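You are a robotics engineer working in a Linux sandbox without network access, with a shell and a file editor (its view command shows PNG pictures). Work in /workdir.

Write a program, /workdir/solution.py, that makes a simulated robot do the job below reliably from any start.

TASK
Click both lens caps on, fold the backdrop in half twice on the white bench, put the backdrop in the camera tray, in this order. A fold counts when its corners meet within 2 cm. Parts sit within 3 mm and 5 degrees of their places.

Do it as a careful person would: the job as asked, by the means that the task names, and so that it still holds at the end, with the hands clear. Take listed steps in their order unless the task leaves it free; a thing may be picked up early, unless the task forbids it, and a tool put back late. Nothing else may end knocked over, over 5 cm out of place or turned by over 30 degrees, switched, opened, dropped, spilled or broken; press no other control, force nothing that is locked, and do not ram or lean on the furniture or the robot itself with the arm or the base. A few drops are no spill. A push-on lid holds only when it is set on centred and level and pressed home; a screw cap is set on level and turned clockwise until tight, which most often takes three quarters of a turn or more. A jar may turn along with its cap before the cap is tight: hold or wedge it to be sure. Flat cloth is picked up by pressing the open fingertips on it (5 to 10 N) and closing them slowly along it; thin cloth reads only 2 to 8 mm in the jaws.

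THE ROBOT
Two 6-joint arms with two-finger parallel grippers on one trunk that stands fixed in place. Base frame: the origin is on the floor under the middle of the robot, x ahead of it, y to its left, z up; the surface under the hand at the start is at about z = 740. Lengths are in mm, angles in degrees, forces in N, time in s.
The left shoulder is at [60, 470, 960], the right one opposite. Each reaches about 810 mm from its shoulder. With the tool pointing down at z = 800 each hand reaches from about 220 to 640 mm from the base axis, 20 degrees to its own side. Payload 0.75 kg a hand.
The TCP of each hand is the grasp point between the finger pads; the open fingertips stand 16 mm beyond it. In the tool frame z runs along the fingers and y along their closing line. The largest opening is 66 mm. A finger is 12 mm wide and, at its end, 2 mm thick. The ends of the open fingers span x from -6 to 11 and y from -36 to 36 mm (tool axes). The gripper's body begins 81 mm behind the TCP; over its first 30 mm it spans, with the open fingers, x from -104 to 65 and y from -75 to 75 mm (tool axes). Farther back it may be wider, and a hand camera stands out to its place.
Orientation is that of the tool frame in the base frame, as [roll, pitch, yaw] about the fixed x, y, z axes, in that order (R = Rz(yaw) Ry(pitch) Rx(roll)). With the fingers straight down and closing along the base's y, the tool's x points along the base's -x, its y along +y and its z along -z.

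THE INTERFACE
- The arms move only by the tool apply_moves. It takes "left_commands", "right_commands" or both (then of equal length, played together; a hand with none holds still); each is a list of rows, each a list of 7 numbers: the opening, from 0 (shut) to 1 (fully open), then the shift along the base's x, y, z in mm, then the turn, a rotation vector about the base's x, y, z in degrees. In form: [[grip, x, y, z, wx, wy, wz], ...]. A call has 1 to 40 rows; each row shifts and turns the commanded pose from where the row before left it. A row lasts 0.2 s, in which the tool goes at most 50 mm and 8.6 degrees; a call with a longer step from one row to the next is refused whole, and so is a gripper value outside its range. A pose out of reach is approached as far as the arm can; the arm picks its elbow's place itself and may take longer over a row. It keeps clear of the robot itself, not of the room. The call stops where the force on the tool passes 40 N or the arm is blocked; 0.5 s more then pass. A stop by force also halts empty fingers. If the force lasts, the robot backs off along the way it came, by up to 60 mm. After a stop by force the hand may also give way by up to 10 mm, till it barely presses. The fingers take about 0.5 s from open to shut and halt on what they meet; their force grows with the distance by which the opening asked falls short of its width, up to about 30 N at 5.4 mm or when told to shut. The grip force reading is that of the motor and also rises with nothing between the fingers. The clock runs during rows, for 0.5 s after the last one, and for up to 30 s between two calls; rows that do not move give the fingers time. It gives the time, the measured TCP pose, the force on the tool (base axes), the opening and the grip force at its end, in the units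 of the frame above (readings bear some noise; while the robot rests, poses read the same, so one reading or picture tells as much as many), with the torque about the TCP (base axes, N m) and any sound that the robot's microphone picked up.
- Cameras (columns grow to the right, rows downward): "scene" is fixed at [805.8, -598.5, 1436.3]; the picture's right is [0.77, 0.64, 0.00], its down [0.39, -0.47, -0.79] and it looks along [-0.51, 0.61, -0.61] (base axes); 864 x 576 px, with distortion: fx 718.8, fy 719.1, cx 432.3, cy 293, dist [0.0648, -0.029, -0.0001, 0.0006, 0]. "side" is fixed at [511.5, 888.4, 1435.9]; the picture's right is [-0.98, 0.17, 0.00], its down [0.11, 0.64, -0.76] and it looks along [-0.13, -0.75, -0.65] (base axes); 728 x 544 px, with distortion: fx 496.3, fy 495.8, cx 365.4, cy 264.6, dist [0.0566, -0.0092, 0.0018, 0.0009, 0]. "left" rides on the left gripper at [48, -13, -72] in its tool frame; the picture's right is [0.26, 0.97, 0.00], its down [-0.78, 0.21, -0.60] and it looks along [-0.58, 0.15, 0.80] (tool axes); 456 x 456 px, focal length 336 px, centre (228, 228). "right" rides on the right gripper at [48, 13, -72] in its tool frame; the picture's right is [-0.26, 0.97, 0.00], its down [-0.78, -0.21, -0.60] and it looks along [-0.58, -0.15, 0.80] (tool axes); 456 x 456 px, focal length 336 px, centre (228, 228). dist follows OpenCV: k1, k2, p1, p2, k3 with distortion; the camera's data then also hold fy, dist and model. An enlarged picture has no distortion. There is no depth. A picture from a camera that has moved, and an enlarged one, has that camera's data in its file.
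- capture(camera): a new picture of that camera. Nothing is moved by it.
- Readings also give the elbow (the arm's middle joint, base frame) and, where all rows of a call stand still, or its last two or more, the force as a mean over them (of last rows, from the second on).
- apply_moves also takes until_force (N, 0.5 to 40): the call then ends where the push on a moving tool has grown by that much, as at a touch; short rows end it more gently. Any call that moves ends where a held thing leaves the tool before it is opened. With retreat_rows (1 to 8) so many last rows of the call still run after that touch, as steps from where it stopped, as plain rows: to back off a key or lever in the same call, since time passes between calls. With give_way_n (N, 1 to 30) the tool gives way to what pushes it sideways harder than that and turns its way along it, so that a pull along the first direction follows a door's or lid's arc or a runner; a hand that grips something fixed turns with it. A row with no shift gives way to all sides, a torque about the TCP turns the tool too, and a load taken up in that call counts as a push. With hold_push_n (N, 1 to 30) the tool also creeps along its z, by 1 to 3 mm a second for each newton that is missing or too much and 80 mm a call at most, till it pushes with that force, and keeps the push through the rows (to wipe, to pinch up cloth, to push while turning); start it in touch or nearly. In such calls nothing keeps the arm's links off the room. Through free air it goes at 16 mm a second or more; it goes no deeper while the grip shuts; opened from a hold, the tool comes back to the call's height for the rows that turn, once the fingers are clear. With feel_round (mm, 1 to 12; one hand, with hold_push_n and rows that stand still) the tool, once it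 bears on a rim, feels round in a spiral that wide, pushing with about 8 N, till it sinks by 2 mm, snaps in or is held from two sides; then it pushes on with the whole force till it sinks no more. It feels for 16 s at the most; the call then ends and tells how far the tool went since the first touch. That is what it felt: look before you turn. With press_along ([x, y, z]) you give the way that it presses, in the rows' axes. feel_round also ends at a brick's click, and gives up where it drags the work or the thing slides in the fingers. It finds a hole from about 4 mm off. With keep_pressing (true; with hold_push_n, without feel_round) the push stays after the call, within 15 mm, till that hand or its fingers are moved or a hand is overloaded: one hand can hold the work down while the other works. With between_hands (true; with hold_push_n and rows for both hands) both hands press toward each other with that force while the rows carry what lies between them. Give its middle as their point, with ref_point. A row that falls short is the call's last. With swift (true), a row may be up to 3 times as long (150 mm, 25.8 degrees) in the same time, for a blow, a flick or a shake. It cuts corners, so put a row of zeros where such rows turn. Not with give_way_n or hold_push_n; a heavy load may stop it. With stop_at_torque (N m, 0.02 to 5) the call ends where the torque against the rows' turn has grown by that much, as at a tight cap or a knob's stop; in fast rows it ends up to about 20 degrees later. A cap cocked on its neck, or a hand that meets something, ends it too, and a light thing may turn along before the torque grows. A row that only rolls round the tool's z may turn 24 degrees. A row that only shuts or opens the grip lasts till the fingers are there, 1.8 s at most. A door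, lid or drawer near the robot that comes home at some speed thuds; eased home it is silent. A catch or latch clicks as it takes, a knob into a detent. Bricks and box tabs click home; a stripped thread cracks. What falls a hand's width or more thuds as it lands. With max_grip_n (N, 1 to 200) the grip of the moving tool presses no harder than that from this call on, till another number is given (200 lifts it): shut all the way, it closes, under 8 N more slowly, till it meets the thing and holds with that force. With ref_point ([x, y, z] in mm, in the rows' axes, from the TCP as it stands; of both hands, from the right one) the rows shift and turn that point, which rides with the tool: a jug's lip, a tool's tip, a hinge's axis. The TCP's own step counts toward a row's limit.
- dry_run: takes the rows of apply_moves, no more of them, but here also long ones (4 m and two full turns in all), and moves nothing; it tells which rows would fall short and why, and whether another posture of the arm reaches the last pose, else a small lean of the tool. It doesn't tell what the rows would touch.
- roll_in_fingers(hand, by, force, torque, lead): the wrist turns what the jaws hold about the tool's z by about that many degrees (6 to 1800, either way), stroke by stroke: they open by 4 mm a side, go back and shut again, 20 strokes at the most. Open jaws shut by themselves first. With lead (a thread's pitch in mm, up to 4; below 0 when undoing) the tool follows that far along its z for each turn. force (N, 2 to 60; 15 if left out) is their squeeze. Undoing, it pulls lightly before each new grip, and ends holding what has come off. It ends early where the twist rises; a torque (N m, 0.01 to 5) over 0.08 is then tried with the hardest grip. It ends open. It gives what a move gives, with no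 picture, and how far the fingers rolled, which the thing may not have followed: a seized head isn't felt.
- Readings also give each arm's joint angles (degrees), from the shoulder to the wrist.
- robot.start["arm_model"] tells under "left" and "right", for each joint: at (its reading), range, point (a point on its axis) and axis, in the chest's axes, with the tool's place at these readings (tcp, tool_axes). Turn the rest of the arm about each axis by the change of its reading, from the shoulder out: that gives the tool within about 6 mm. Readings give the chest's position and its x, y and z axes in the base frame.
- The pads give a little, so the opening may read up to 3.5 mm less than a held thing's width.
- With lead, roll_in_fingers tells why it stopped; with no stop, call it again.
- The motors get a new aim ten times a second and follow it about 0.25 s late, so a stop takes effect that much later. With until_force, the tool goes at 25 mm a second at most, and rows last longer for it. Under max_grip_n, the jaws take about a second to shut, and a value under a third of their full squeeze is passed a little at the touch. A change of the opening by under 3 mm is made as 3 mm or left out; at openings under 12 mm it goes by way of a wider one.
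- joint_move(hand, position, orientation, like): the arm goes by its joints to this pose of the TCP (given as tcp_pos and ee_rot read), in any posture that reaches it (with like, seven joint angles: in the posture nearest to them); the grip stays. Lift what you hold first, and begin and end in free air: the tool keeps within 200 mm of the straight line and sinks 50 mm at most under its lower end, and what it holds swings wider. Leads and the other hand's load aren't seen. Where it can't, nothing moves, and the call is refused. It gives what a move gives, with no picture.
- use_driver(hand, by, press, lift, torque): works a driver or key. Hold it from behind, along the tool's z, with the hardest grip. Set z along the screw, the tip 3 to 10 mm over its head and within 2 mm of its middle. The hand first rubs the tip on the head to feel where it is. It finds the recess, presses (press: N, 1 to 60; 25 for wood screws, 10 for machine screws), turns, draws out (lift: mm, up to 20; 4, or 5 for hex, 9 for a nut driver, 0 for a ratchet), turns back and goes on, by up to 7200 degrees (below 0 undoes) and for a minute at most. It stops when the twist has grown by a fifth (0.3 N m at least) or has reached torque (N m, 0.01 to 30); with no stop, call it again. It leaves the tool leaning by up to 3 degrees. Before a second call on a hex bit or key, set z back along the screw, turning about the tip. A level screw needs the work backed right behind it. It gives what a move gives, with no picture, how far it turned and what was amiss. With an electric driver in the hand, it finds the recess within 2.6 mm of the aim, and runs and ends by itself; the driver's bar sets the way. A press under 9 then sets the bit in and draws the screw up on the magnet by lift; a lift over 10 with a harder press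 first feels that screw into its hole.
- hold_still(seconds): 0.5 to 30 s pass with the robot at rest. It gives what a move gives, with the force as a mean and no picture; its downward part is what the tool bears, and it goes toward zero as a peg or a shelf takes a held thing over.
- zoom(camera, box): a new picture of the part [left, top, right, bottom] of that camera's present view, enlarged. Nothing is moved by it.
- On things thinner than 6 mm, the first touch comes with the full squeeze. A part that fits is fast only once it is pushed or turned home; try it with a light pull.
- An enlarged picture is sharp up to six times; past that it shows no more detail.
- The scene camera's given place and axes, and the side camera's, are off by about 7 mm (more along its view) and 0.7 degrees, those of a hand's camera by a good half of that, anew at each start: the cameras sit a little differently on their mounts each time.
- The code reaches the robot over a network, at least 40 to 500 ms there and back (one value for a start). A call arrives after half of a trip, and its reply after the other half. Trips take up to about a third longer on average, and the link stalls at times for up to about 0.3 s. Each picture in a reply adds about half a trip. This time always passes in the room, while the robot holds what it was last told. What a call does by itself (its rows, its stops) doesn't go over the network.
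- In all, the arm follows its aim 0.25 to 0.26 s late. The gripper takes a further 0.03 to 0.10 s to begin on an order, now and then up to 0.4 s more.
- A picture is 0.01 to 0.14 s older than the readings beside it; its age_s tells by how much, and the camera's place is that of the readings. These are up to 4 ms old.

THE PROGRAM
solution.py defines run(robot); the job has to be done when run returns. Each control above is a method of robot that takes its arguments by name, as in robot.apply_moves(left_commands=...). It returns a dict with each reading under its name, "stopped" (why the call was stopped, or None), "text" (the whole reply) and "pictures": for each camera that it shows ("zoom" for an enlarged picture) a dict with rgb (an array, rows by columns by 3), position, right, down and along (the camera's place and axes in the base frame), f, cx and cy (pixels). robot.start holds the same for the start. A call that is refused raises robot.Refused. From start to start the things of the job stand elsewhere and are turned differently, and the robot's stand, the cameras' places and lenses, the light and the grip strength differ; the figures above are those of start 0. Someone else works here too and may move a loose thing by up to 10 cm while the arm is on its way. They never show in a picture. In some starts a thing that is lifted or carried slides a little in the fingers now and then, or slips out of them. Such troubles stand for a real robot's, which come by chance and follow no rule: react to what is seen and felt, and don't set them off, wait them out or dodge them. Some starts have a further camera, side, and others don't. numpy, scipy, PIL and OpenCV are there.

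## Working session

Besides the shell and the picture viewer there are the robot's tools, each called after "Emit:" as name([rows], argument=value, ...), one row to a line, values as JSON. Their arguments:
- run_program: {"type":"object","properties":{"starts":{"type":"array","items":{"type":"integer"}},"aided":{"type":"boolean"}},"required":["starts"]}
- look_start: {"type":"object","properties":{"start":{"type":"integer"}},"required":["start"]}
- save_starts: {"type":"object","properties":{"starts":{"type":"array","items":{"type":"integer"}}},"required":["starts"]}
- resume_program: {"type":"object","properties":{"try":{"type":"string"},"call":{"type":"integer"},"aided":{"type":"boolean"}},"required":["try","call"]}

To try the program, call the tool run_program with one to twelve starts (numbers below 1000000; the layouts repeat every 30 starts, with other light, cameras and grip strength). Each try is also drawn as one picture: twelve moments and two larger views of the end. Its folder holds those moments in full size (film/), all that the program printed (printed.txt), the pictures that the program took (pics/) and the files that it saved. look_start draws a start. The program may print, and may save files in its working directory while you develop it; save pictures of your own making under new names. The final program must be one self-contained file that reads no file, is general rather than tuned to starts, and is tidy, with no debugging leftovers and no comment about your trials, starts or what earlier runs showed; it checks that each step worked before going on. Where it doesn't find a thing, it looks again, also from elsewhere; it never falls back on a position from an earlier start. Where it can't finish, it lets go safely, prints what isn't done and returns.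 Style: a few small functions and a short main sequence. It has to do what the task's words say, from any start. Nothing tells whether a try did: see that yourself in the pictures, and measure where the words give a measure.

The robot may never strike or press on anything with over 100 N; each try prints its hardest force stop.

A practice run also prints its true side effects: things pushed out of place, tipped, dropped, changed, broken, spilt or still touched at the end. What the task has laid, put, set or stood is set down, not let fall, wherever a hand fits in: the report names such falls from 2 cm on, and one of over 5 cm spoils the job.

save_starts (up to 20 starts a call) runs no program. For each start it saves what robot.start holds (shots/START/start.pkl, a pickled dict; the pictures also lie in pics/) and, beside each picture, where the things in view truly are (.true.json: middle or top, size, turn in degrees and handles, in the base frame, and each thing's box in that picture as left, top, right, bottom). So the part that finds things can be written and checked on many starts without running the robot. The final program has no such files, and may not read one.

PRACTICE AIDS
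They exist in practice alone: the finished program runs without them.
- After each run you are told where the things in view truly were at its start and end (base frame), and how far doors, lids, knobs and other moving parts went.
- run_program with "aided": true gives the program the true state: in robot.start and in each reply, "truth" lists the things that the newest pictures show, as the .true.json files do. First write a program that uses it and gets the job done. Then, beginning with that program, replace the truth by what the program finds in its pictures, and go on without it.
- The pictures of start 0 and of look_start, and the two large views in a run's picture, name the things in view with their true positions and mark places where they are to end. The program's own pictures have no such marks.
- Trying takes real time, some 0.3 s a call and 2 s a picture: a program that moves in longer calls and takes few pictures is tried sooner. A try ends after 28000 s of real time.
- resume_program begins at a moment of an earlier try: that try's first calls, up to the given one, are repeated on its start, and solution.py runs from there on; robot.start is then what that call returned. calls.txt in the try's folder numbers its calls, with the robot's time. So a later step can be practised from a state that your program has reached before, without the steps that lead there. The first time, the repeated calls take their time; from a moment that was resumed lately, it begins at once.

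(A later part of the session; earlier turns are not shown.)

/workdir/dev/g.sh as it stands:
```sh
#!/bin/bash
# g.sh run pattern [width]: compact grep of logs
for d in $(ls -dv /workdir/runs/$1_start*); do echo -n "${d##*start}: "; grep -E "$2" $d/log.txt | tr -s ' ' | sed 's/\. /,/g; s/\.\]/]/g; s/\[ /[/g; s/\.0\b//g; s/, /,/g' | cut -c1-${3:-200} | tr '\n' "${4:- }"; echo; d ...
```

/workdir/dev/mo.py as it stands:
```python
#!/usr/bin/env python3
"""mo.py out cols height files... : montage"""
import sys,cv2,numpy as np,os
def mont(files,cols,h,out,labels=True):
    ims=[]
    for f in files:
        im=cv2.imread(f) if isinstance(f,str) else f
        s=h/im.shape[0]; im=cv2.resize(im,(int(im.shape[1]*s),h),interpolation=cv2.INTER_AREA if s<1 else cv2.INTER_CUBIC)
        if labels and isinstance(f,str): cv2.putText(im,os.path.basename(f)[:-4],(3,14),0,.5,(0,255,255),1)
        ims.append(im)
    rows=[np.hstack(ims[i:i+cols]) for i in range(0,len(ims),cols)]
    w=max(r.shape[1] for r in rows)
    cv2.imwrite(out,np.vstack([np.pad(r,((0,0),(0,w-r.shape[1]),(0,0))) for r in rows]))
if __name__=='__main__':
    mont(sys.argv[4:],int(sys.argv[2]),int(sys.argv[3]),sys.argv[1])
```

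Emit:
run_program(starts=[2,7,10,13,17,20,4,18,32,37,40,43], aided=true)

```text
start 2: the program ran to its end; ended at 157 s after 110 calls; force stops 1, the hardest at 40 N; side effects: none; picture: runs/036_start2/film.png
truly, at the start (base frame, mm): lens cap middle [368.0, -241.0, 747.0], turned -97.0 degrees; lens cap middle [296.0, -319.0, 747.0], turned -55.0 degrees; backdrop middle [495.0, 29.0, 751.0], its own corners [[350.0, 154.0, 741.0], [403.0, -125.0, 741.0], [639.0, -96.0, 741.0], [592.0, 188.0, 741.0]], 53% lying open; white bench top [595.0, 470.0, 740.0], turned -90.0 degrees; backdrop tray top [465.0, 405.0, 744.0], turned -90.0 degrees; camera tray middle [465.0, 405.0, 757.0], turned -90.0 degrees
truly, at the end (base frame, mm): lens cap middle [368.0, -241.0, 747.0], turned -97.0 degrees; lens cap middle [296.0, -319.0, 747.0], turned -55.0 degrees; backdrop middle [448.0, 288.0, 755.0], its own corners [[344.0, 329.0, 745.0], [493.0, 106.0, 744.0], [490.0, 105.0, 745.0], [349.0, 324.0, 745.0]], 38% lying open; white bench top [595.0, 470.0, 740.0], turned -90.0 degrees; backdrop tray top [465.0, 405.0, 744.0], turned -90.0 degrees; camera tray middle [465.0, 405.0, 757.0], turned -90.0 degrees; stack tube middle [525.0, 610.0, 790.0], turned -90.0 degrees; test slug middle [395.0, 640.0, 752.0], turned -90.0 degrees; tube bridge middle [515.0, 710.0, 763.0], turned -95.0 degrees; test slug middle [375.0, 720.0, 752.0], turned -90.0 degrees; clamp nut middle [355.0, 820.0, 755.0], turned -90.0 degrees; filter bowl middle [575.0, -630.0, 790.0], turned -90.0 degrees

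start 7: the program ran to its end; ended at 185 s after 110 calls; force stops 0; side effects: none; picture: runs/036_start7/film.png
truly, at the start (base frame, mm): lens cap middle [380.0, -228.0, 747.0], turned -55.0 degrees; lens cap middle [288.0, -302.0, 747.0], turned -90.0 degrees; backdrop middle [495.0, 29.0, 751.0], its own corners [[350.0, 154.0, 741.0], [403.0, -125.0, 741.0], [639.0, -96.0, 741.0], [592.0, 188.0, 741.0]], 53% lying open; white bench top [595.0, 470.0, 740.0], turned -90.0 degrees; backdrop tray top [465.0, 405.0, 744.0], turned -90.0 degrees; camera tray middle [465.0, 405.0, 757.0], turned -90.0 degrees
truly, at the end (base frame, mm): lens cap middle [380.0, -228.0, 747.0], turned -55.0 degrees; lens cap middle [288.0, -302.0, 747.0], turned -90.0 degrees; backdrop middle [485.0, 418.0, 750.0], its own corners [[386.0, 339.0, 749.0], [395.0, 338.0, 746.0], [387.0, 342.0, 747.0], [393.0, 339.0, 748.0]], 26% lying open; white bench top [595.0, 470.0, 740.0], turned -90.0 degrees; backdrop tray top [465.0, 405.0, 744.0], turned -90.0 degrees; camera tray middle [465.0, 405.0, 757.0], turned -90.0 degrees; stack tube middle [525.0, 610.0, 790.0], turned -90.0 degrees; test slug middle [395.0, 640.0, 752.0], turned -90.0 degrees; tube bridge middle [515.0, 710.0, 763.0], turned -95.0 degrees; test slug middle [375.0, 720.0, 752.0], turned -90.0 degrees; clamp nut middle [355.0, 820.0, 755.0], turned -90.0 degrees; filter bowl middle [575.0, -630.0, 790.0], turned -90.0 degrees

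start 10: the program ran to its end; ended at 185 s after 109 calls; force stops 0; side effects: none; picture: runs/036_start10/film.png
truly, at the start (base frame, mm): lens cap middle [332.0, -256.0, 747.0], turned -95.0 degrees; lens cap middle [372.0, -370.0, 747.0], turned -89.0 degrees; backdrop middle [495.0, 29.0, 751.0], its own corners [[350.0, 154.0, 741.0], [403.0, -125.0, 741.0], [639.0, -96.0, 741.0], [592.0, 188.0, 741.0]], 53% lying open; white bench top [595.0, 470.0, 740.0], turned -90.0 degrees; backdrop tray top [465.0, 405.0, 744.0], turned -90.0 degrees
truly, at the end (base frame, mm): lens cap middle [332.0, -256.0, 747.0], turned -95.0 degrees; lens cap middle [372.0, -370.0, 747.0], turned -89.0 degrees; backdrop middle [470.0, 421.0, 750.0], its own corners [[366.0, 352.0, 749.0], [374.0, 349.0, 746.0], [366.0, 351.0, 747.0], [373.0, 347.0, 748.0]], 26% lying open; white bench top [595.0, 470.0, 740.0], turned -90.0 degrees; backdrop tray top [465.0, 406.0, 744.0], turned -90.0 degrees; camera tray middle [465.0, 406.0, 757.0], turned -90.0 degrees; stack tube middle [525.0, 610.0, 790.0], turned -90.0 degrees; test slug middle [395.0, 640.0, 752.0], turned -90.0 degrees; tube bridge middle [515.0, 710.0, 763.0], turned -95.0 degrees; test slug middle [375.0, 720.0, 752.0], turned -90.0 degrees; clamp nut middle [355.0, 820.0, 755.0], turned -90.0 degrees; filter bowl middle [575.0, -630.0, 790.0], turned -90.0 degrees; clamp nut middle [355.0, 890.0, 755.0], turned -90.0 degrees

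start 13: the program ran to its end; ended at 145 s after 112 calls; force stops 0; side effects: none; picture: runs/036_start13/film.png
truly, at the start (base frame, mm): lens cap middle [357.0, -236.0, 747.0], turned -69.0 degrees; lens cap middle [336.0, -313.0, 747.0], turned -108.0 degrees; backdrop middle [495.0, 29.0, 751.0], its own corners [[350.0, 154.0, 741.0], [403.0, -125.0, 741.0], [639.0, -96.0, 741.0], [592.0, 188.0, 741.0]], 53% lying open; white bench top [595.0, 470.0, 740.0], turned -90.0 degrees; backdrop tray top [465.0, 405.0, 744.0], turned -90.0 degrees; camera tray middle [465.0, 405.0, 757.0], turned -90.0 degrees
truly, at the end (base frame, mm): lens cap middle [357.0, -236.0, 747.0], turned -69.0 degrees; lens cap middle [336.0, -313.0, 747.0], turned -108.0 degrees; backdrop middle [445.0, 394.0, 749.0], its own corners [[529.0, 309.0, 748.0], [515.0, 288.0, 747.0], [516.0, 287.0, 749.0], [524.0, 308.0, 748.0]], 27% lying open; white bench top [595.0, 470.0, 740.0], turned -90.0 degrees; backdrop tray top [465.0, 409.0, 744.0], turned -90.0 degrees; camera tray middle [465.0, 409.0, 757.0], turned -90.0 degrees; stack tube middle [525.0, 610.0, 790.0], turned -90.0 degrees; test slug middle [395.0, 640.0, 752.0], turned -90.0 degrees; tube bridge middle [515.0, 710.0, 763.0], turned -95.0 degrees; test slug middle [375.0, 720.0, 752.0], turned -90.0 degrees; clamp nut middle [355.0, 820.0, 755.0], turned -90.0 degrees; filter bowl middle [575.0, -630.0, 790.0], turned -90.0 degrees

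start 17: the program ran to its end; ended at 167 s after 112 calls; force stops 0; side effects: none; picture: runs/036_start17/film.png
truly, at the start (base frame, mm): lens cap middle [319.0, -245.0, 747.0], turned -89.0 degrees; lens cap middle [333.0, -362.0, 747.0], turned -90.0 degrees; backdrop middle [495.0, 29.0, 751.0], its own corners [[350.0, 154.0, 741.0], [403.0, -125.0, 741.0], [639.0, -96.0, 741.0], [592.0, 188.0, 741.0]], 53% lying open; white bench top [595.0, 470.0, 740.0], turned -90.0 degrees; backdrop tray top [465.0, 405.0, 744.0], turned -90.0 degrees; camera tray middle [465.0, 405.0, 757.0], turned -90.0 degrees
truly, at the end (base frame, mm): lens cap middle [319.0, -245.0, 747.0], turned -89.0 degrees; lens cap middle [333.0, -362.0, 747.0], turned -90.0 degrees; backdrop middle [462.0, 403.0, 749.0], its own corners [[542.0, 315.0, 749.0], [544.0, 308.0, 746.0], [543.0, 305.0, 749.0], [546.0, 317.0, 749.0]], 26% lying open; white bench top [595.0, 470.0, 740.0], turned -90.0 degrees; backdrop tray top [464.0, 411.0, 744.0], turned -90.0 degrees; camera tray middle [464.0, 411.0, 757.0], turned -90.0 degrees; stack tube middle [526.0, 613.0, 790.0], turned -91.0 degrees; test slug middle [395.0, 640.0, 752.0], turned -90.0 degrees; tube bridge middle [515.0, 710.0, 763.0], turned -95.0 degrees; test slug middle [375.0, 720.0, 752.0], turned -90.0 degrees; clamp nut middle [355.0, 820.0, 755.0], turned -90.0 degrees; filter bowl middle [575.0, -630.0, 790.0], turned -90.0 degrees; clamp nut middle [355.0, 890.0, 755.0], turned -90.0 degrees

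start 20: the program ran to its end; ended at 169 s after 113 calls; force stops 0; side effects: none; picture: runs/036_start20/film.png
truly, at the start (base frame, mm): lens cap middle [294.0, -271.0, 747.0], turned -56.0 degrees; lens cap middle [353.0, -358.0, 747.0], turned -69.0 degrees; backdrop middle [495.0, 29.0, 751.0], its own corners [[350.0, 154.0, 741.0], [403.0, -125.0, 741.0], [639.0, -96.0, 741.0], [592.0, 188.0, 741.0]], 53% lying open; white bench top [595.0, 470.0, 740.0], turned -90.0 degrees; backdrop tray top [465.0, 405.0, 744.0], turned -90.0 degrees
truly, at the end (base frame, mm): lens cap middle [294.0, -271.0, 747.0], turned -56.0 degrees; lens cap middle [353.0, -358.0, 747.0], turned -69.0 degrees; backdrop middle [451.0, 404.0, 751.0], its own corners [[520.0, 316.0, 750.0], [531.0, 310.0, 746.0], [531.0, 305.0, 748.0], [535.0, 319.0, 749.0]], 26% lying open; white bench top [595.0, 470.0, 740.0], turned -90.0 degrees; backdrop tray top [465.0, 405.0, 744.0], turned -90.0 degrees; camera tray middle [465.0, 405.0, 757.0], turned -90.0 degrees; stack tube middle [525.0, 610.0, 790.0], turned -90.0 degrees; test slug middle [395.0, 640.0, 752.0], turned -90.0 degrees; tube bridge middle [515.0, 710.0, 763.0], turned -95.0 degrees; test slug middle [375.0, 720.0, 752.0], turned -90.0 degrees; clamp nut middle [355.0, 820.0, 755.0], turned -90.0 degrees; filter bowl middle [575.0, -630.0, 790.0], turned -90.0 degrees

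start 4: the program ran to its end; ended at 163 s after 110 calls; force stops 0; side effects: none; picture: runs/036_start4/film.png
truly, at the start (base frame, mm): lens cap middle [350.0, -252.0, 747.0], turned -69.0 degrees; lens cap middle [290.0, -349.0, 747.0], turned -94.0 degrees; backdrop middle [495.0, 29.0, 751.0], its own corners [[350.0, 154.0, 741.0], [403.0, -125.0, 741.0], [639.0, -96.0, 741.0], [592.0, 188.0, 741.0]], 53% lying open; white bench top [595.0, 470.0, 740.0], turned -90.0 degrees; backdrop tray top [465.0, 405.0, 744.0], turned -90.0 degrees; camera tray middle [465.0, 405.0, 757.0], turned -90.0 degrees
truly, at the end (base frame, mm): lens cap middle [350.0, -252.0, 747.0], turned -69.0 degrees; lens cap middle [290.0, -349.0, 747.0], turned -94.0 degrees; backdrop middle [472.0, 423.0, 755.0], its own corners [[373.0, 364.0, 749.0], [384.0, 357.0, 746.0], [372.0, 362.0, 746.0], [376.0, 361.0, 748.0]], 23% lying open; white bench top [595.0, 470.0, 740.0], turned -90.0 degrees; backdrop tray top [465.0, 405.0, 744.0], turned -90.0 degrees; camera tray middle [465.0, 405.0, 757.0], turned -90.0 degrees; stack tube middle [525.0, 610.0, 790.0], turned -90.0 degrees; test slug middle [395.0, 640.0, 752.0], turned -90.0 degrees; tube bridge middle [515.0, 710.0, 763.0], turned -95.0 degrees; test slug middle [375.0, 720.0, 752.0], turned -90.0 degrees; clamp nut middle [355.0, 820.0, 755.0], turned -90.0 degrees; clamp nut middle [355.0, 890.0, 755.0], turned -90.0 degrees

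start 18: the program ran to its end; ended at 159 s after 110 calls; force stops 0; side effects: none; picture: runs/036_start18/film.png
truly, at the start (base frame, mm): lens cap middle [309.0, -250.0, 747.0], turned -61.0 degrees; lens cap middle [469.0, -375.0, 747.0], turned -87.0 degrees; backdrop middle [495.0, 29.0, 751.0], its own corners [[350.0, 154.0, 741.0], [403.0, -125.0, 741.0], [639.0, -96.0, 741.0], [592.0, 188.0, 741.0]], 53% lying open; white bench top [595.0, 470.0, 740.0], turned -90.0 degrees; backdrop tray top [465.0, 405.0, 744.0], turned -90.0 degrees; camera tray middle [465.0, 405.0, 757.0], turned -90.0 degrees
truly, at the end (base frame, mm): lens cap middle [309.0, -250.0, 747.0], turned -61.0 degrees; lens cap middle [469.0, -375.0, 747.0], turned -87.0 degrees; backdrop middle [477.0, 422.0, 750.0], its own corners [[371.0, 361.0, 748.0], [383.0, 349.0, 747.0], [372.0, 355.0, 747.0], [377.0, 353.0, 748.0]], 26% lying open; white bench top [595.0, 470.0, 740.0], turned -90.0 degrees; backdrop tray top [465.0, 405.0, 744.0], turned -90.0 degrees; camera tray middle [465.0, 405.0, 757.0], turned -90.0 degrees; stack tube middle [525.0, 610.0, 790.0], turned -90.0 degrees; test slug middle [395.0, 640.0, 752.0], turned -90.0 degrees; tube bridge middle [515.0, 710.0, 763.0], turned -95.0 degrees; test slug middle [375.0, 720.0, 752.0], turned -90.0 degrees; clamp nut middle [355.0, 820.0, 755.0], turned -90.0 degrees; filter bowl middle [575.0, -630.0, 790.0], turned -90.0 degrees

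start 32: the program ran to its end; ended at 154 s after 110 calls; force stops 0; side effects: none; picture: runs/036_start32/film.png
truly, at the start (base frame, mm): lens cap middle [368.0, -241.0, 747.0], turned -97.0 degrees; lens cap middle [296.0, -319.0, 747.0], turned -55.0 degrees; backdrop middle [495.0, 29.0, 751.0], its own corners [[350.0, 154.0, 741.0], [403.0, -125.0, 741.0], [639.0, -96.0, 741.0], [592.0, 188.0, 741.0]], 53% lying open; white bench top [595.0, 470.0, 740.0], turned -90.0 degrees; backdrop tray top [465.0, 405.0, 744.0], turned -90.0 degrees; camera tray middle [465.0, 405.0, 757.0], turned -90.0 degrees
truly, at the end (base frame, mm): lens cap middle [368.0, -241.0, 747.0], turned -97.0 degrees; lens cap middle [296.0, -319.0, 747.0], turned -55.0 degrees; backdrop middle [479.0, 415.0, 752.0], its own corners [[378.0, 356.0, 750.0], [386.0, 344.0, 746.0], [376.0, 350.0, 747.0], [384.0, 343.0, 749.0]], 25% lying open; white bench top [595.0, 470.0, 740.0], turned -90.0 degrees; backdrop tray top [465.0, 406.0, 744.0], turned -90.0 degrees; camera tray middle [465.0, 406.0, 757.0], turned -90.0 degrees; stack tube middle [525.0, 610.0, 790.0], turned -90.0 degrees; test slug middle [395.0, 640.0, 752.0], turned -90.0 degrees; tube bridge middle [515.0, 710.0, 763.0], turned -95.0 degrees; test slug middle [375.0, 720.0, 752.0], turned -90.0 degrees; clamp nut middle [355.0, 820.0, 755.0], turned -90.0 degrees; filter bowl middle [575.0, -630.0, 790.0], turned -90.0 degrees; clamp nut middle [355.0, 890.0, 755.0], turned -90.0 degrees

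start 37: the program ran to its end; ended at 154 s after 114 calls; force stops 0; side effects: none; picture: runs/036_start37/film.png
truly, at the start (base frame, mm): lens cap middle [380.0, -228.0, 747.0], turned -55.0 degrees; lens cap middle [288.0, -302.0, 747.0], turned -90.0 degrees; backdrop middle [495.0, 29.0, 751.0], its own corners [[350.0, 154.0, 741.0], [403.0, -125.0, 741.0], [639.0, -96.0, 741.0], [592.0, 188.0, 741.0]], 53% lying open; white bench top [595.0, 470.0, 740.0], turned -90.0 degrees; backdrop tray top [465.0, 405.0, 744.0], turned -90.0 degrees; camera tray middle [465.0, 405.0, 757.0], turned -90.0 degrees
truly, at the end (base frame, mm): lens cap middle [380.0, -228.0, 747.0], turned -55.0 degrees; lens cap middle [288.0, -302.0, 747.0], turned -90.0 degrees; backdrop middle [447.0, 401.0, 749.0], its own corners [[514.0, 304.0, 750.0], [522.0, 299.0, 747.0], [520.0, 295.0, 748.0], [517.0, 306.0, 749.0]], 27% lying open; white bench top [595.0, 470.0, 740.0], turned -90.0 degrees; backdrop tray top [464.0, 409.0, 744.0], turned -90.0 degrees; camera tray middle [464.0, 409.0, 757.0], turned -90.0 degrees; stack tube middle [525.0, 610.0, 790.0], turned -90.0 degrees; test slug middle [395.0, 640.0, 752.0], turned -90.0 degrees; tube bridge middle [515.0, 710.0, 763.0], turned -95.0 degrees; test slug middle [375.0, 720.0, 752.0], turned -90.0 degrees; clamp nut middle [355.0, 820.0, 755.0], turned -90.0 degrees; filter bowl middle [575.0, -630.0, 790.0], turned -90.0 degrees; clamp nut middle [355.0, 890.0, 755.0], turned -90.0 degrees

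start 40: the program ran to its end; ended at 155 s after 113 calls; force stops 0; side effects: none; picture: runs/036_start40/film.png
truly, at the start (base frame, mm): lens cap middle [332.0, -256.0, 747.0], turned -95.0 degrees; lens cap middle [372.0, -370.0, 747.0], turned -89.0 degrees; backdrop middle [495.0, 29.0, 751.0], its own corners [[350.0, 154.0, 741.0], [403.0, -125.0, 741.0], [639.0, -96.0, 741.0], [592.0, 188.0, 741.0]], 53% lying open; white bench top [595.0, 470.0, 740.0], turned -90.0 degrees; backdrop tray top [465.0, 405.0, 744.0], turned -90.0 degrees
truly, at the end (base frame, mm): lens cap middle [332.0, -256.0, 747.0], turned -95.0 degrees; lens cap middle [372.0, -370.0, 747.0], turned -89.0 degrees; backdrop middle [440.0, 383.0, 750.0], its own corners [[524.0, 293.0, 748.0], [524.0, 297.0, 745.0], [524.0, 292.0, 747.0], [528.0, 296.0, 747.0]], 27% lying open; white bench top [595.0, 470.0, 740.0], turned -90.0 degrees; backdrop tray top [465.0, 405.0, 744.0], turned -90.0 degrees; camera tray middle [465.0, 405.0, 757.0], turned -90.0 degrees; stack tube middle [525.0, 610.0, 790.0], turned -90.0 degrees; test slug middle [395.0, 640.0, 752.0], turned -90.0 degrees; tube bridge middle [515.0, 710.0, 763.0], turned -95.0 degrees; test slug middle [375.0, 720.0, 752.0], turned -90.0 degrees; clamp nut middle [355.0, 820.0, 755.0], turned -90.0 degrees; filter bowl middle [575.0, -630.0, 790.0], turned -90.0 degrees

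start 43: the program ran to its end; ended at 144 s after 112 calls; force stops 0; side effects: none; picture: runs/036_start43/film.png
truly, at the start (base frame, mm): lens cap middle [357.0, -236.0, 747.0], turned -69.0 degrees; lens cap middle [336.0, -313.0, 747.0], turned -108.0 degrees; backdrop middle [495.0, 29.0, 751.0], its own corners [[350.0, 154.0, 741.0], [403.0, -125.0, 741.0], [639.0, -96.0, 741.0], [592.0, 188.0, 741.0]], 53% lying open; white bench top [595.0, 470.0, 740.0], turned -90.0 degrees; backdrop tray top [465.0, 405.0, 744.0], turned -90.0 degrees; camera tray middle [465.0, 405.0, 757.0], turned -90.0 degrees
truly, at the end (base frame, mm): lens cap middle [357.0, -236.0, 747.0], turned -69.0 degrees; lens cap middle [336.0, -313.0, 747.0], turned -108.0 degrees; backdrop middle [453.0, 413.0, 749.0], its own corners [[529.0, 320.0, 749.0], [527.0, 315.0, 747.0], [528.0, 313.0, 749.0], [532.0, 322.0, 749.0]], 26% lying open; white bench top [595.0, 470.0, 740.0], turned -90.0 degrees; backdrop tray top [464.0, 413.0, 744.0], turned -90.0 degrees; camera tray middle [464.0, 413.0, 757.0], turned -90.0 degrees; stack tube middle [525.0, 610.0, 790.0], turned -90.0 degrees; test slug middle [395.0, 640.0, 752.0], turned -90.0 degrees; tube bridge middle [515.0, 710.0, 763.0], turned -95.0 degrees; test slug middle [375.0, 720.0, 752.0], turned -90.0 degrees; filter bowl middle [575.0, -630.0, 790.0], turned -90.0 degrees
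```

```bash
cd /workdir; dev/g.sh 036 "^\{|^REP (folded|shut|in|end)" 60 | sed 's/REP //g; s/ at \[[0-9,-]*\]//g; s/.edge.: //; s/.g.: //; s/.bite.: //; s/.end.: //'; dev/g.sh 036 '^EVENT|TROUBLE' 110
```

```text
2: {'near',70,30,470} folded 13 [[2,2],[0,2],[0,-2],[8,8]] shut 12 [[3,2],[0,1],[0,-1],[7,8]] in 268 [[-224,-148],[0,2],[0,-2],[-218,-142]] at [490,10 end 268 [[-224,-148],[0,2],[0,-2],[-218,-142]] at [490,1 
4: {'near',70,30,470} folded 14 [[-7,-8],[0,3],[0,-3],[3,1]] shut 10 [[-3,-5],[0,3],[0,-3],[3,1]] in 12 [[-4,-4],[2,6],[-2,-6],[-1,0]] end 13 [[-4,-5],[3,6],[-3,-6],[-2,-2]] 
7: {'near',100,30,470} folded 12 [[-4,-7],[1,4],[-1,-4],[4,2]] at [544,-184,742 shut 11 [[-2,-7],[1,4],[-1,-4],[4,1]] in 10 [[0,-5],[2,4],[-2,-4],[0,2]] end 10 [[1,-5],[2,4],[-2,-4],[1,2]] 
10: {'near',100,50,450} folded 14 [[-4,-6],[1,3],[-1,-3],[5,4]] at [544,-174,743 shut 9 [[0,-3],[0,3],[0,-3],[5,4]] in 9 [[-2,-3],[2,4],[-2,-4],[2,3]] end 9 [[-2,-4],[1,4],[-1,-4],[3,3]] 
13: {'side',85,35,470} folded 18 [[-6,-11],[0,3],[0,-3],[4,3]] at [543,-171,743 shut 7 [[4,-2],[0,2],[0,-2],[4,3]] in 26 [[14,22],[-1,0],[1,0],[9,20]] end 26 [[14,22],[0,0],[0,0],[8,20]] 
17: {'side',105,35,470} folded 14 [[-6,-7],[1,2],[-1,-2],[3,4]] at [548,-175,743 shut 12 [[-5,-5],[1,3],[-1,-3],[3,4]] in 13 [[-2,9],[0,2],[0,-2],[2,11]] end 12 [[-2,8],[0,2],[0,-2],[2,10]] 
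18: {'near',100,30,470} folded 16 [[-8,-8],[1,3],[-1,-3],[4,2]] at [549,-178,742 shut 11 [[-5,-5],[1,3],[-1,-3],[4,2]] in 16 [[-8,-6],[3,5],[-3,-5],[-1,-1]] end 17 [[-9,-6],[3,6],[-3,-6],[-1,0]] 
20: {'side',100,55,450} folded 18 [[-12,-4],[-1,2],[1,-2],[4,3]] at [544,-167,74 shut 18 [[-12,-4],[-1,2],[1,-2],[4,2]] in 17 [[-12,10],[0,2],[0,-2],[4,12]] end 16 [[-11,8],[0,2],[0,-2],[4,12]] 
32: {'near',100,50,450} folded 10 [[-3,0],[0,3],[0,-3],[5,6]] shut 11 [[-2,2],[1,3],[-1,-3],[6,6]] in 14 [[-9,-2],[3,4],[-3,-4],[3,4]] end 15 [[-9,-3],[3,5],[-3,-5],[4,3]] 
37: {'side',85,35,470} folded 14 [[-6,-9],[1,3],[-1,-3],[2,3]] at [545,-181,743 shut 14 [[-6,-8],[1,4],[-1,-4],[2,3]] in 11 [[-7,7],[1,2],[-1,-2],[-4,9]] end 11 [[-7,7],[1,2],[-1,-2],[-4,9]] 
40: {'side',105,35,470} folded 20 [[-14,-8],[2,4],[-2,-4],[0,0]] at [542,-173,74 shut 18 [[-12,-7],[2,4],[-2,-4],[0,0]] in 6 [[0,0],[0,2],[0,-2],[4,2]] end 6 [[0,-2],[0,2],[0,-2],[4,2]] 
43: {'side',100,55,450} folded 15 [[-8,-6],[-1,2],[1,-2],[3,4]] at [545,-171,743 shut 14 [[-7,-6],[0,2],[0,-2],[3,3]] in 11 [[2,8],[0,1],[0,-1],[4,9]] end 10 [[2,6],[0,1],[0,-1],[4,8]] 
2: EVENT call 98 t 128.4 stopped in row 10 (left hand): the force on the tool passed its limit at 40 N (the readi 
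4: 
7: 
10: 
13: 
17: 
18: 
20: EVENT call 102 t 142.6 stopped in row 5 (left hand): the held thing left the tool; the commanded pose is now t 
32: 
37: 
40: EVENT call 102 t 129.3 None left hand out of reach,approached as far as the arm can: row 10 (row 10: joint 2 a 
43: 
```

```bash
cd /workdir; python3 dev/mo.py /tmp/m.png 6 300 $(for s in 2 7 10 13 17 20 4 18 32 37 40 43; do ls runs/036_start$s/p*_end.png; done); grep -E 'FAR|REP far|far |matched' runs/036_start7/log.txt | cut -c1-150;  grep -E 'FAR|REP far|far |matched' runs/036_start13/log.txt | cut -c1-150
```

```text
FAR [ 547.6 -175.4] off guess [-5.6 -3.1] ('-c2', array([2., 9.]), '-c3', array([ -53., -387.]))
REP far 407 [[11, 403], [1, 4], [-1, -4], [13, 396]] at [546, -184, 744]
 102.6 far       l p[451.7 217.9 771.4] lag[-2.8  0.1  6.7] F[ 0.6 -0.4  1.7] w2.5
FAR [ 545.6 -175.2] off guess [ 1.5 -4.3] ('-c2', array([1., 8.]), '-c3', array([-37., -20.]))
REP far 47 [[23, 17], [1, 4], [-1, -4], [34, 28]] at [545, -183, 745]
 114.7 far       l p[ 440.4 -133.   764.1] lag[ -1.1   7.5 -13.9] F[ 1.8 -2.4 -1.9] w2.5
FAR [ 584.6 -148.8] off guess [3.5 7.4] ('-c2', array([40., 34.]), '-c3', array([2., 6.]))
REP far 47 [[23, 17], [1, 4], [-1, -4], [34, 28]] at [545, -183, 745]
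 114.7 far       l p[ 440.4 -133.   764.1] lag[ -1.1   7.5 -13.9] F[ 1.8 -2.4 -1.9] w2.5
FAR [ 560.8 -162.8] off guess [-1.2  1.2] ('-c2', array([17., 21.]), '-c3', array([2., 8.]))
REP far 20 [[3, 0], [1, 4], [-1, -4], [13, 11]] at [544, -184, 742]
 120.3 far       l p[ 417.  -135.6  764.2] lag[ -5.6  10.2 -31.2] F[ 2.4 -6.  -7.5] w2.5
REP matched 16 [[-7, -9], [1, 4], [-1, -4], [4, 2]] at [544, -184, 742]
 123.5 matched   l p[ 407.  -135.4  762.6] lag[ -2.2  11.  -28.6] F[  5.3 -13.1  -9.1] w2.5
FAR [ 550.8 -164.4] off guess [-8.3  3.6] ('-c2', array([6., 6.]), '-c3', array([ -43., -390.]))
REP far 405 [[6, 403], [0, 2], [0, -2], [8, 397]] at [545, -170, 745]
  79.8 far       l p[452.7 222.4 769.1] lag[-1.9  3.2  4.6] F[ 1.  -1.7  2.7] w2.2
FAR [ 548.6 -164.9] off guess [ 1.3 -5. ] ('-c2', array([5., 5.]), '-c3', array([-36., -25.]))
REP far 51 [[28, 17], [0, 2], [0, -2], [38, 32]] at [544, -170, 745]
  89.2 far       l p[ 445.9 -127.2  768.3] lag[ -0.4  10.9 -11.8] F[-2.6  3.2  0.2] w2.4
FAR [ 590.7 -136.2] off guess [6.9 9.4] ('-c2', array([47., 34.]), '-c3', array([6., 4.]))
REP far 51 [[28, 17], [0, 2], [0, -2], [38, 32]] at [544, -170, 745]
  89.2 far       l p[ 445.9 -127.2  768.3] lag[ -0.4  10.9 -11.8] F[-2.6  3.2  0.2] w2.4
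FAR [ 563.1 -154.5] off guess [-1.7 -0.9] ('-c2', array([20., 16.]), '-c3', array([6., 5.]))
REP far 18 [[4, -5], [0, 2], [0, -2], [13, 10]] at [543, -171, 743]
  92.5 far       l p[ 418.  -129.9  762.1] lag[ -4.9   9.6 -28.8] F[  4.1 -15.2  -7.9] w2.4
REP matched 17 [[-6, -11], [0, 2], [0, -2], [4, 3]] at [543, -171, 743]
  93.6 matched   l p[ 409.3 -129.8  762.1] lag[ -3.3   8.8 -28.6] F[  5.7 -14.3  -8.6] w2.4
```

View /tmp/m.png

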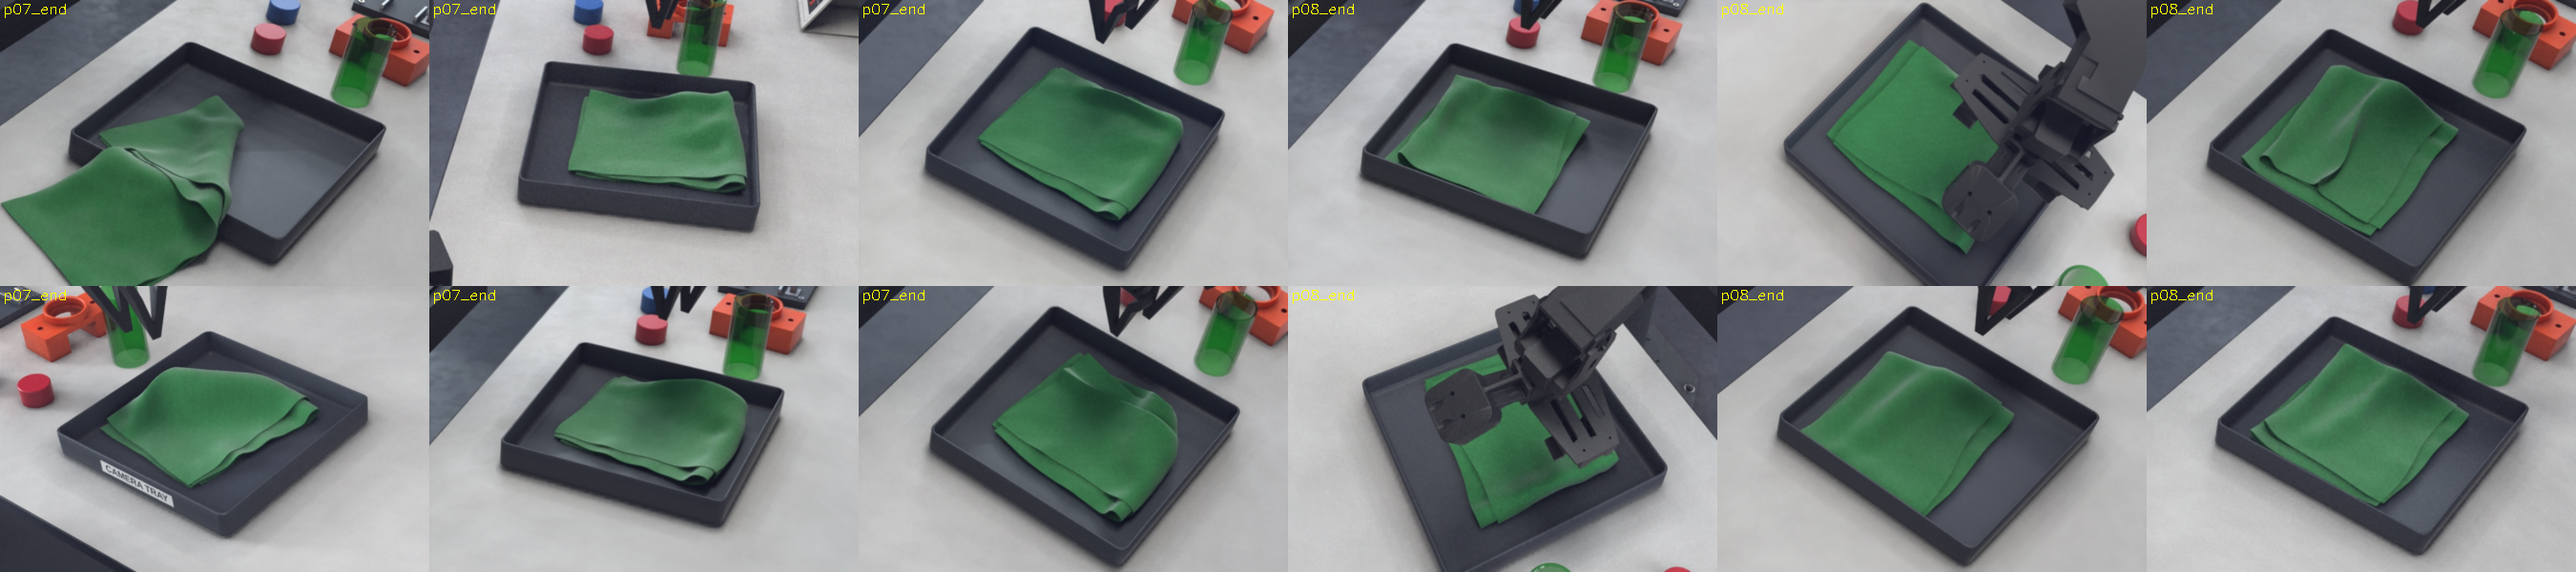

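```bash
cd /workdir; dev/g.sh 036 ' (down|slid) |^1.* shut' 85 | sed 's/ l p/ /g; s/lag/ /g' ; grep -A1 EVENT runs/036_start2/log.txt | cut -c1-420; grep -h JOINTS runs/036_start{2,7}/log.txt; python3 dev/mo.py /tmp/m.png 6 300 $(for s in 2 7 10 13 17 20; do ls runs/036_start$s/p*_packet.png; done)  $(for s in 13 17 20 37 40 43; do ls runs/036_start$s/p*_tray.png; done)
```

```text
2:  125.9 down [387.1 -83.4 763.4]  [-2.8 1.9 -1.2] F[-7.8 15.4 10.9] w43.5  128.4 slid [415.1 -102.7 763.5]  [0,0,0] F[1.2 -4.4 0.4] w43.5 stopped in row 1 
4:  130.8 down [393.7 -76.7 760,]  [-1.6 4.6 -6.5] F[-2.8 9.7 5.4] w44  133.6 slid [445.7 -107.7 760.3]  [-6.9 1.3 -7.4] F[-8,12.7 7.2] w44 
7:  146.7 down [386.4 -51,758.3]  [-1.8 2.7 -3.5] F[-3.7 6.8 6.8] w43.9  149.8 slid [439.3 -82,758.4]  [-6.6 -0.4 -5.2] F[-6.2 8.9 5.9] w44 
10:  154.8 down [392.9 -51.8 759.8]  [-1.9 5.1 -6.2] F[-5.4 11.9 7.1] w43.9  158.6 slid [465.8 -81.1 760.1]  [-8.5 -0.1 -5.8] F[-10.5 12.2 7.6] w43.9 
13:  116.3 down [504.5 52,760.3]  [-2.3 0.5 -1.5] F[-13.6 5.9 8.4] w43.5  119.2 slid [504.3 -4.8 760.4]  [7.8 11.2 -2,] F[-11.8 22.8 16.1] w43.8 
17:  140.8 down [523.3 47.7 762.9]  [-1.8 1.7 -2.2] F[-3.4 2.2 5.8] w44.1  144 slid [534.7 -7,763.1]  [11.1 14,-0.4] F[-12.2 14.1 8.3] w43.7 
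18:  128.1 down [390.9 -53.9 759.9]  [-1.1 5.2 -6.7] F[-3.5 10.8 7.6] w43.9  130.9 slid [446.2 -76.3 759.8]  [-6.3 1.6 -7.4] F[-7.5 11.6 5.6] w44.2 
20:  136.2 down [518.5 50.3 761.5]  [-5.2 2.1 -3.7] F[-14.1 8.8 10.1] w43.5  140 slid [526.4 -30.6 761.7]  [3.7 10,-5.6] F[-13.1 15.2 9.7] w43.7 
32:  127.2 down [398,-55,761.8]  [-3,3.1 -4.4] F[-5.5 12.7 9.4] w43.9  130.6 slid [464.9 -91.7 761.5]  [-12,-3.9 -3.1] F[-8.8 10.6 7.1] w44.1 
37:  129.5 down [507.7 47.3 761.3]  [-3.3 1.5 -4.7] F[-4.1 3.7 6.4] w44  132.5 slid [516.4 -10.6 761.1]  [5.4 10.6 -3.7] F[-9.5 13.4 11.7] w43.7 
40:  126.7 down [539.6 48,760.9]  [-5.2 0.4 -6.3] F[-16.2 8.2 8.7] w43.6  129.3 slid [540.1 6.5 761,]  [0,0,0] F[-13.8 12.7 9.1] w43.9 left hand out of r 
43:  119.3 down [511.2 51.9 759.6]  [-4.5 4.4 -5.6] F[-11.9 8.5 8.5] w43.7  122.9 slid [510.9 -31.9 759.8]  [2.4 8.9 -6.4] F[-14.8 14.1 8.9] w44 
EVENT call 98 t 128.4 stopped in row 10 (left hand): the force on the tool passed its limit at 40 N (the readings are from after the stop); the commanded pose is now the measured one stopped in row 10 (left hand): the force on the tool passed its limit at 40 N (the readings are from after the stop); the commande
 128.4 slid      l p[ 415.1 -102.7  763.5] lag[0. 0. 0.] F[ 1.2 -4.4  0.4] w43.5 stopped in row 10 (left hand): the force on the tool passed its limit at 40 N (the readings are from after the stop); the commanded pose is now the me
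JOINTS [  71.3   46.5    0.    76.9  -76.5   40.6 -153.6] [  66.    29.3    0.    99.   112.3  -51.  -161. ]
JOINTS [  73.9   47.4    0.    75.1  -77.    35.5 -159.7] [  69.2   28.8    0.   100.8  106.6  -48.2 -159.8]
```

View /tmp/m.png

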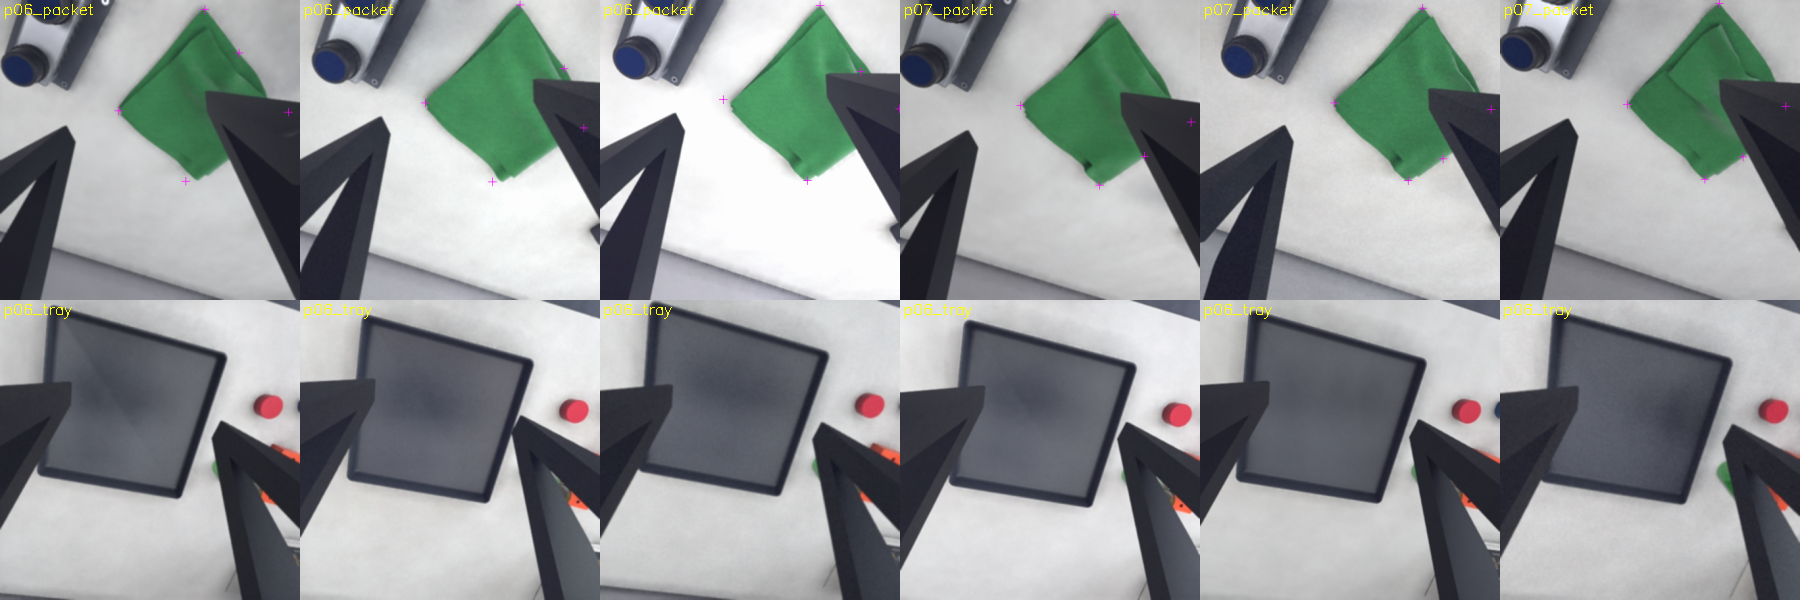

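```bash
cd /workdir; python3 - <<'EOF'
import cv2,glob,numpy as np
ims=[]
for s in (2,7,10,13,17,20,4,18,32,37,40,43):
    im=cv2.imread(glob.glob(f'runs/036_start{s}/p*_packet.png')[0]); h=im.shape[0]
    im=cv2.resize(im[0:int(h*.66),int(h*.34):],(330,330),interpolation=cv2.INTER_AREA); im=np.clip(im*1.25,0,255).astype(np.uint8); cv2.putText(im,str(s),(5,20),0,.7,(0,0,255),2); ims.append(im)
cv2.imwrite('/tmp/m.png',np.vstack([np.hstack(ims[:6]),np.hstack(ims[6:])]))
EOF
```

```text
(no output)
```

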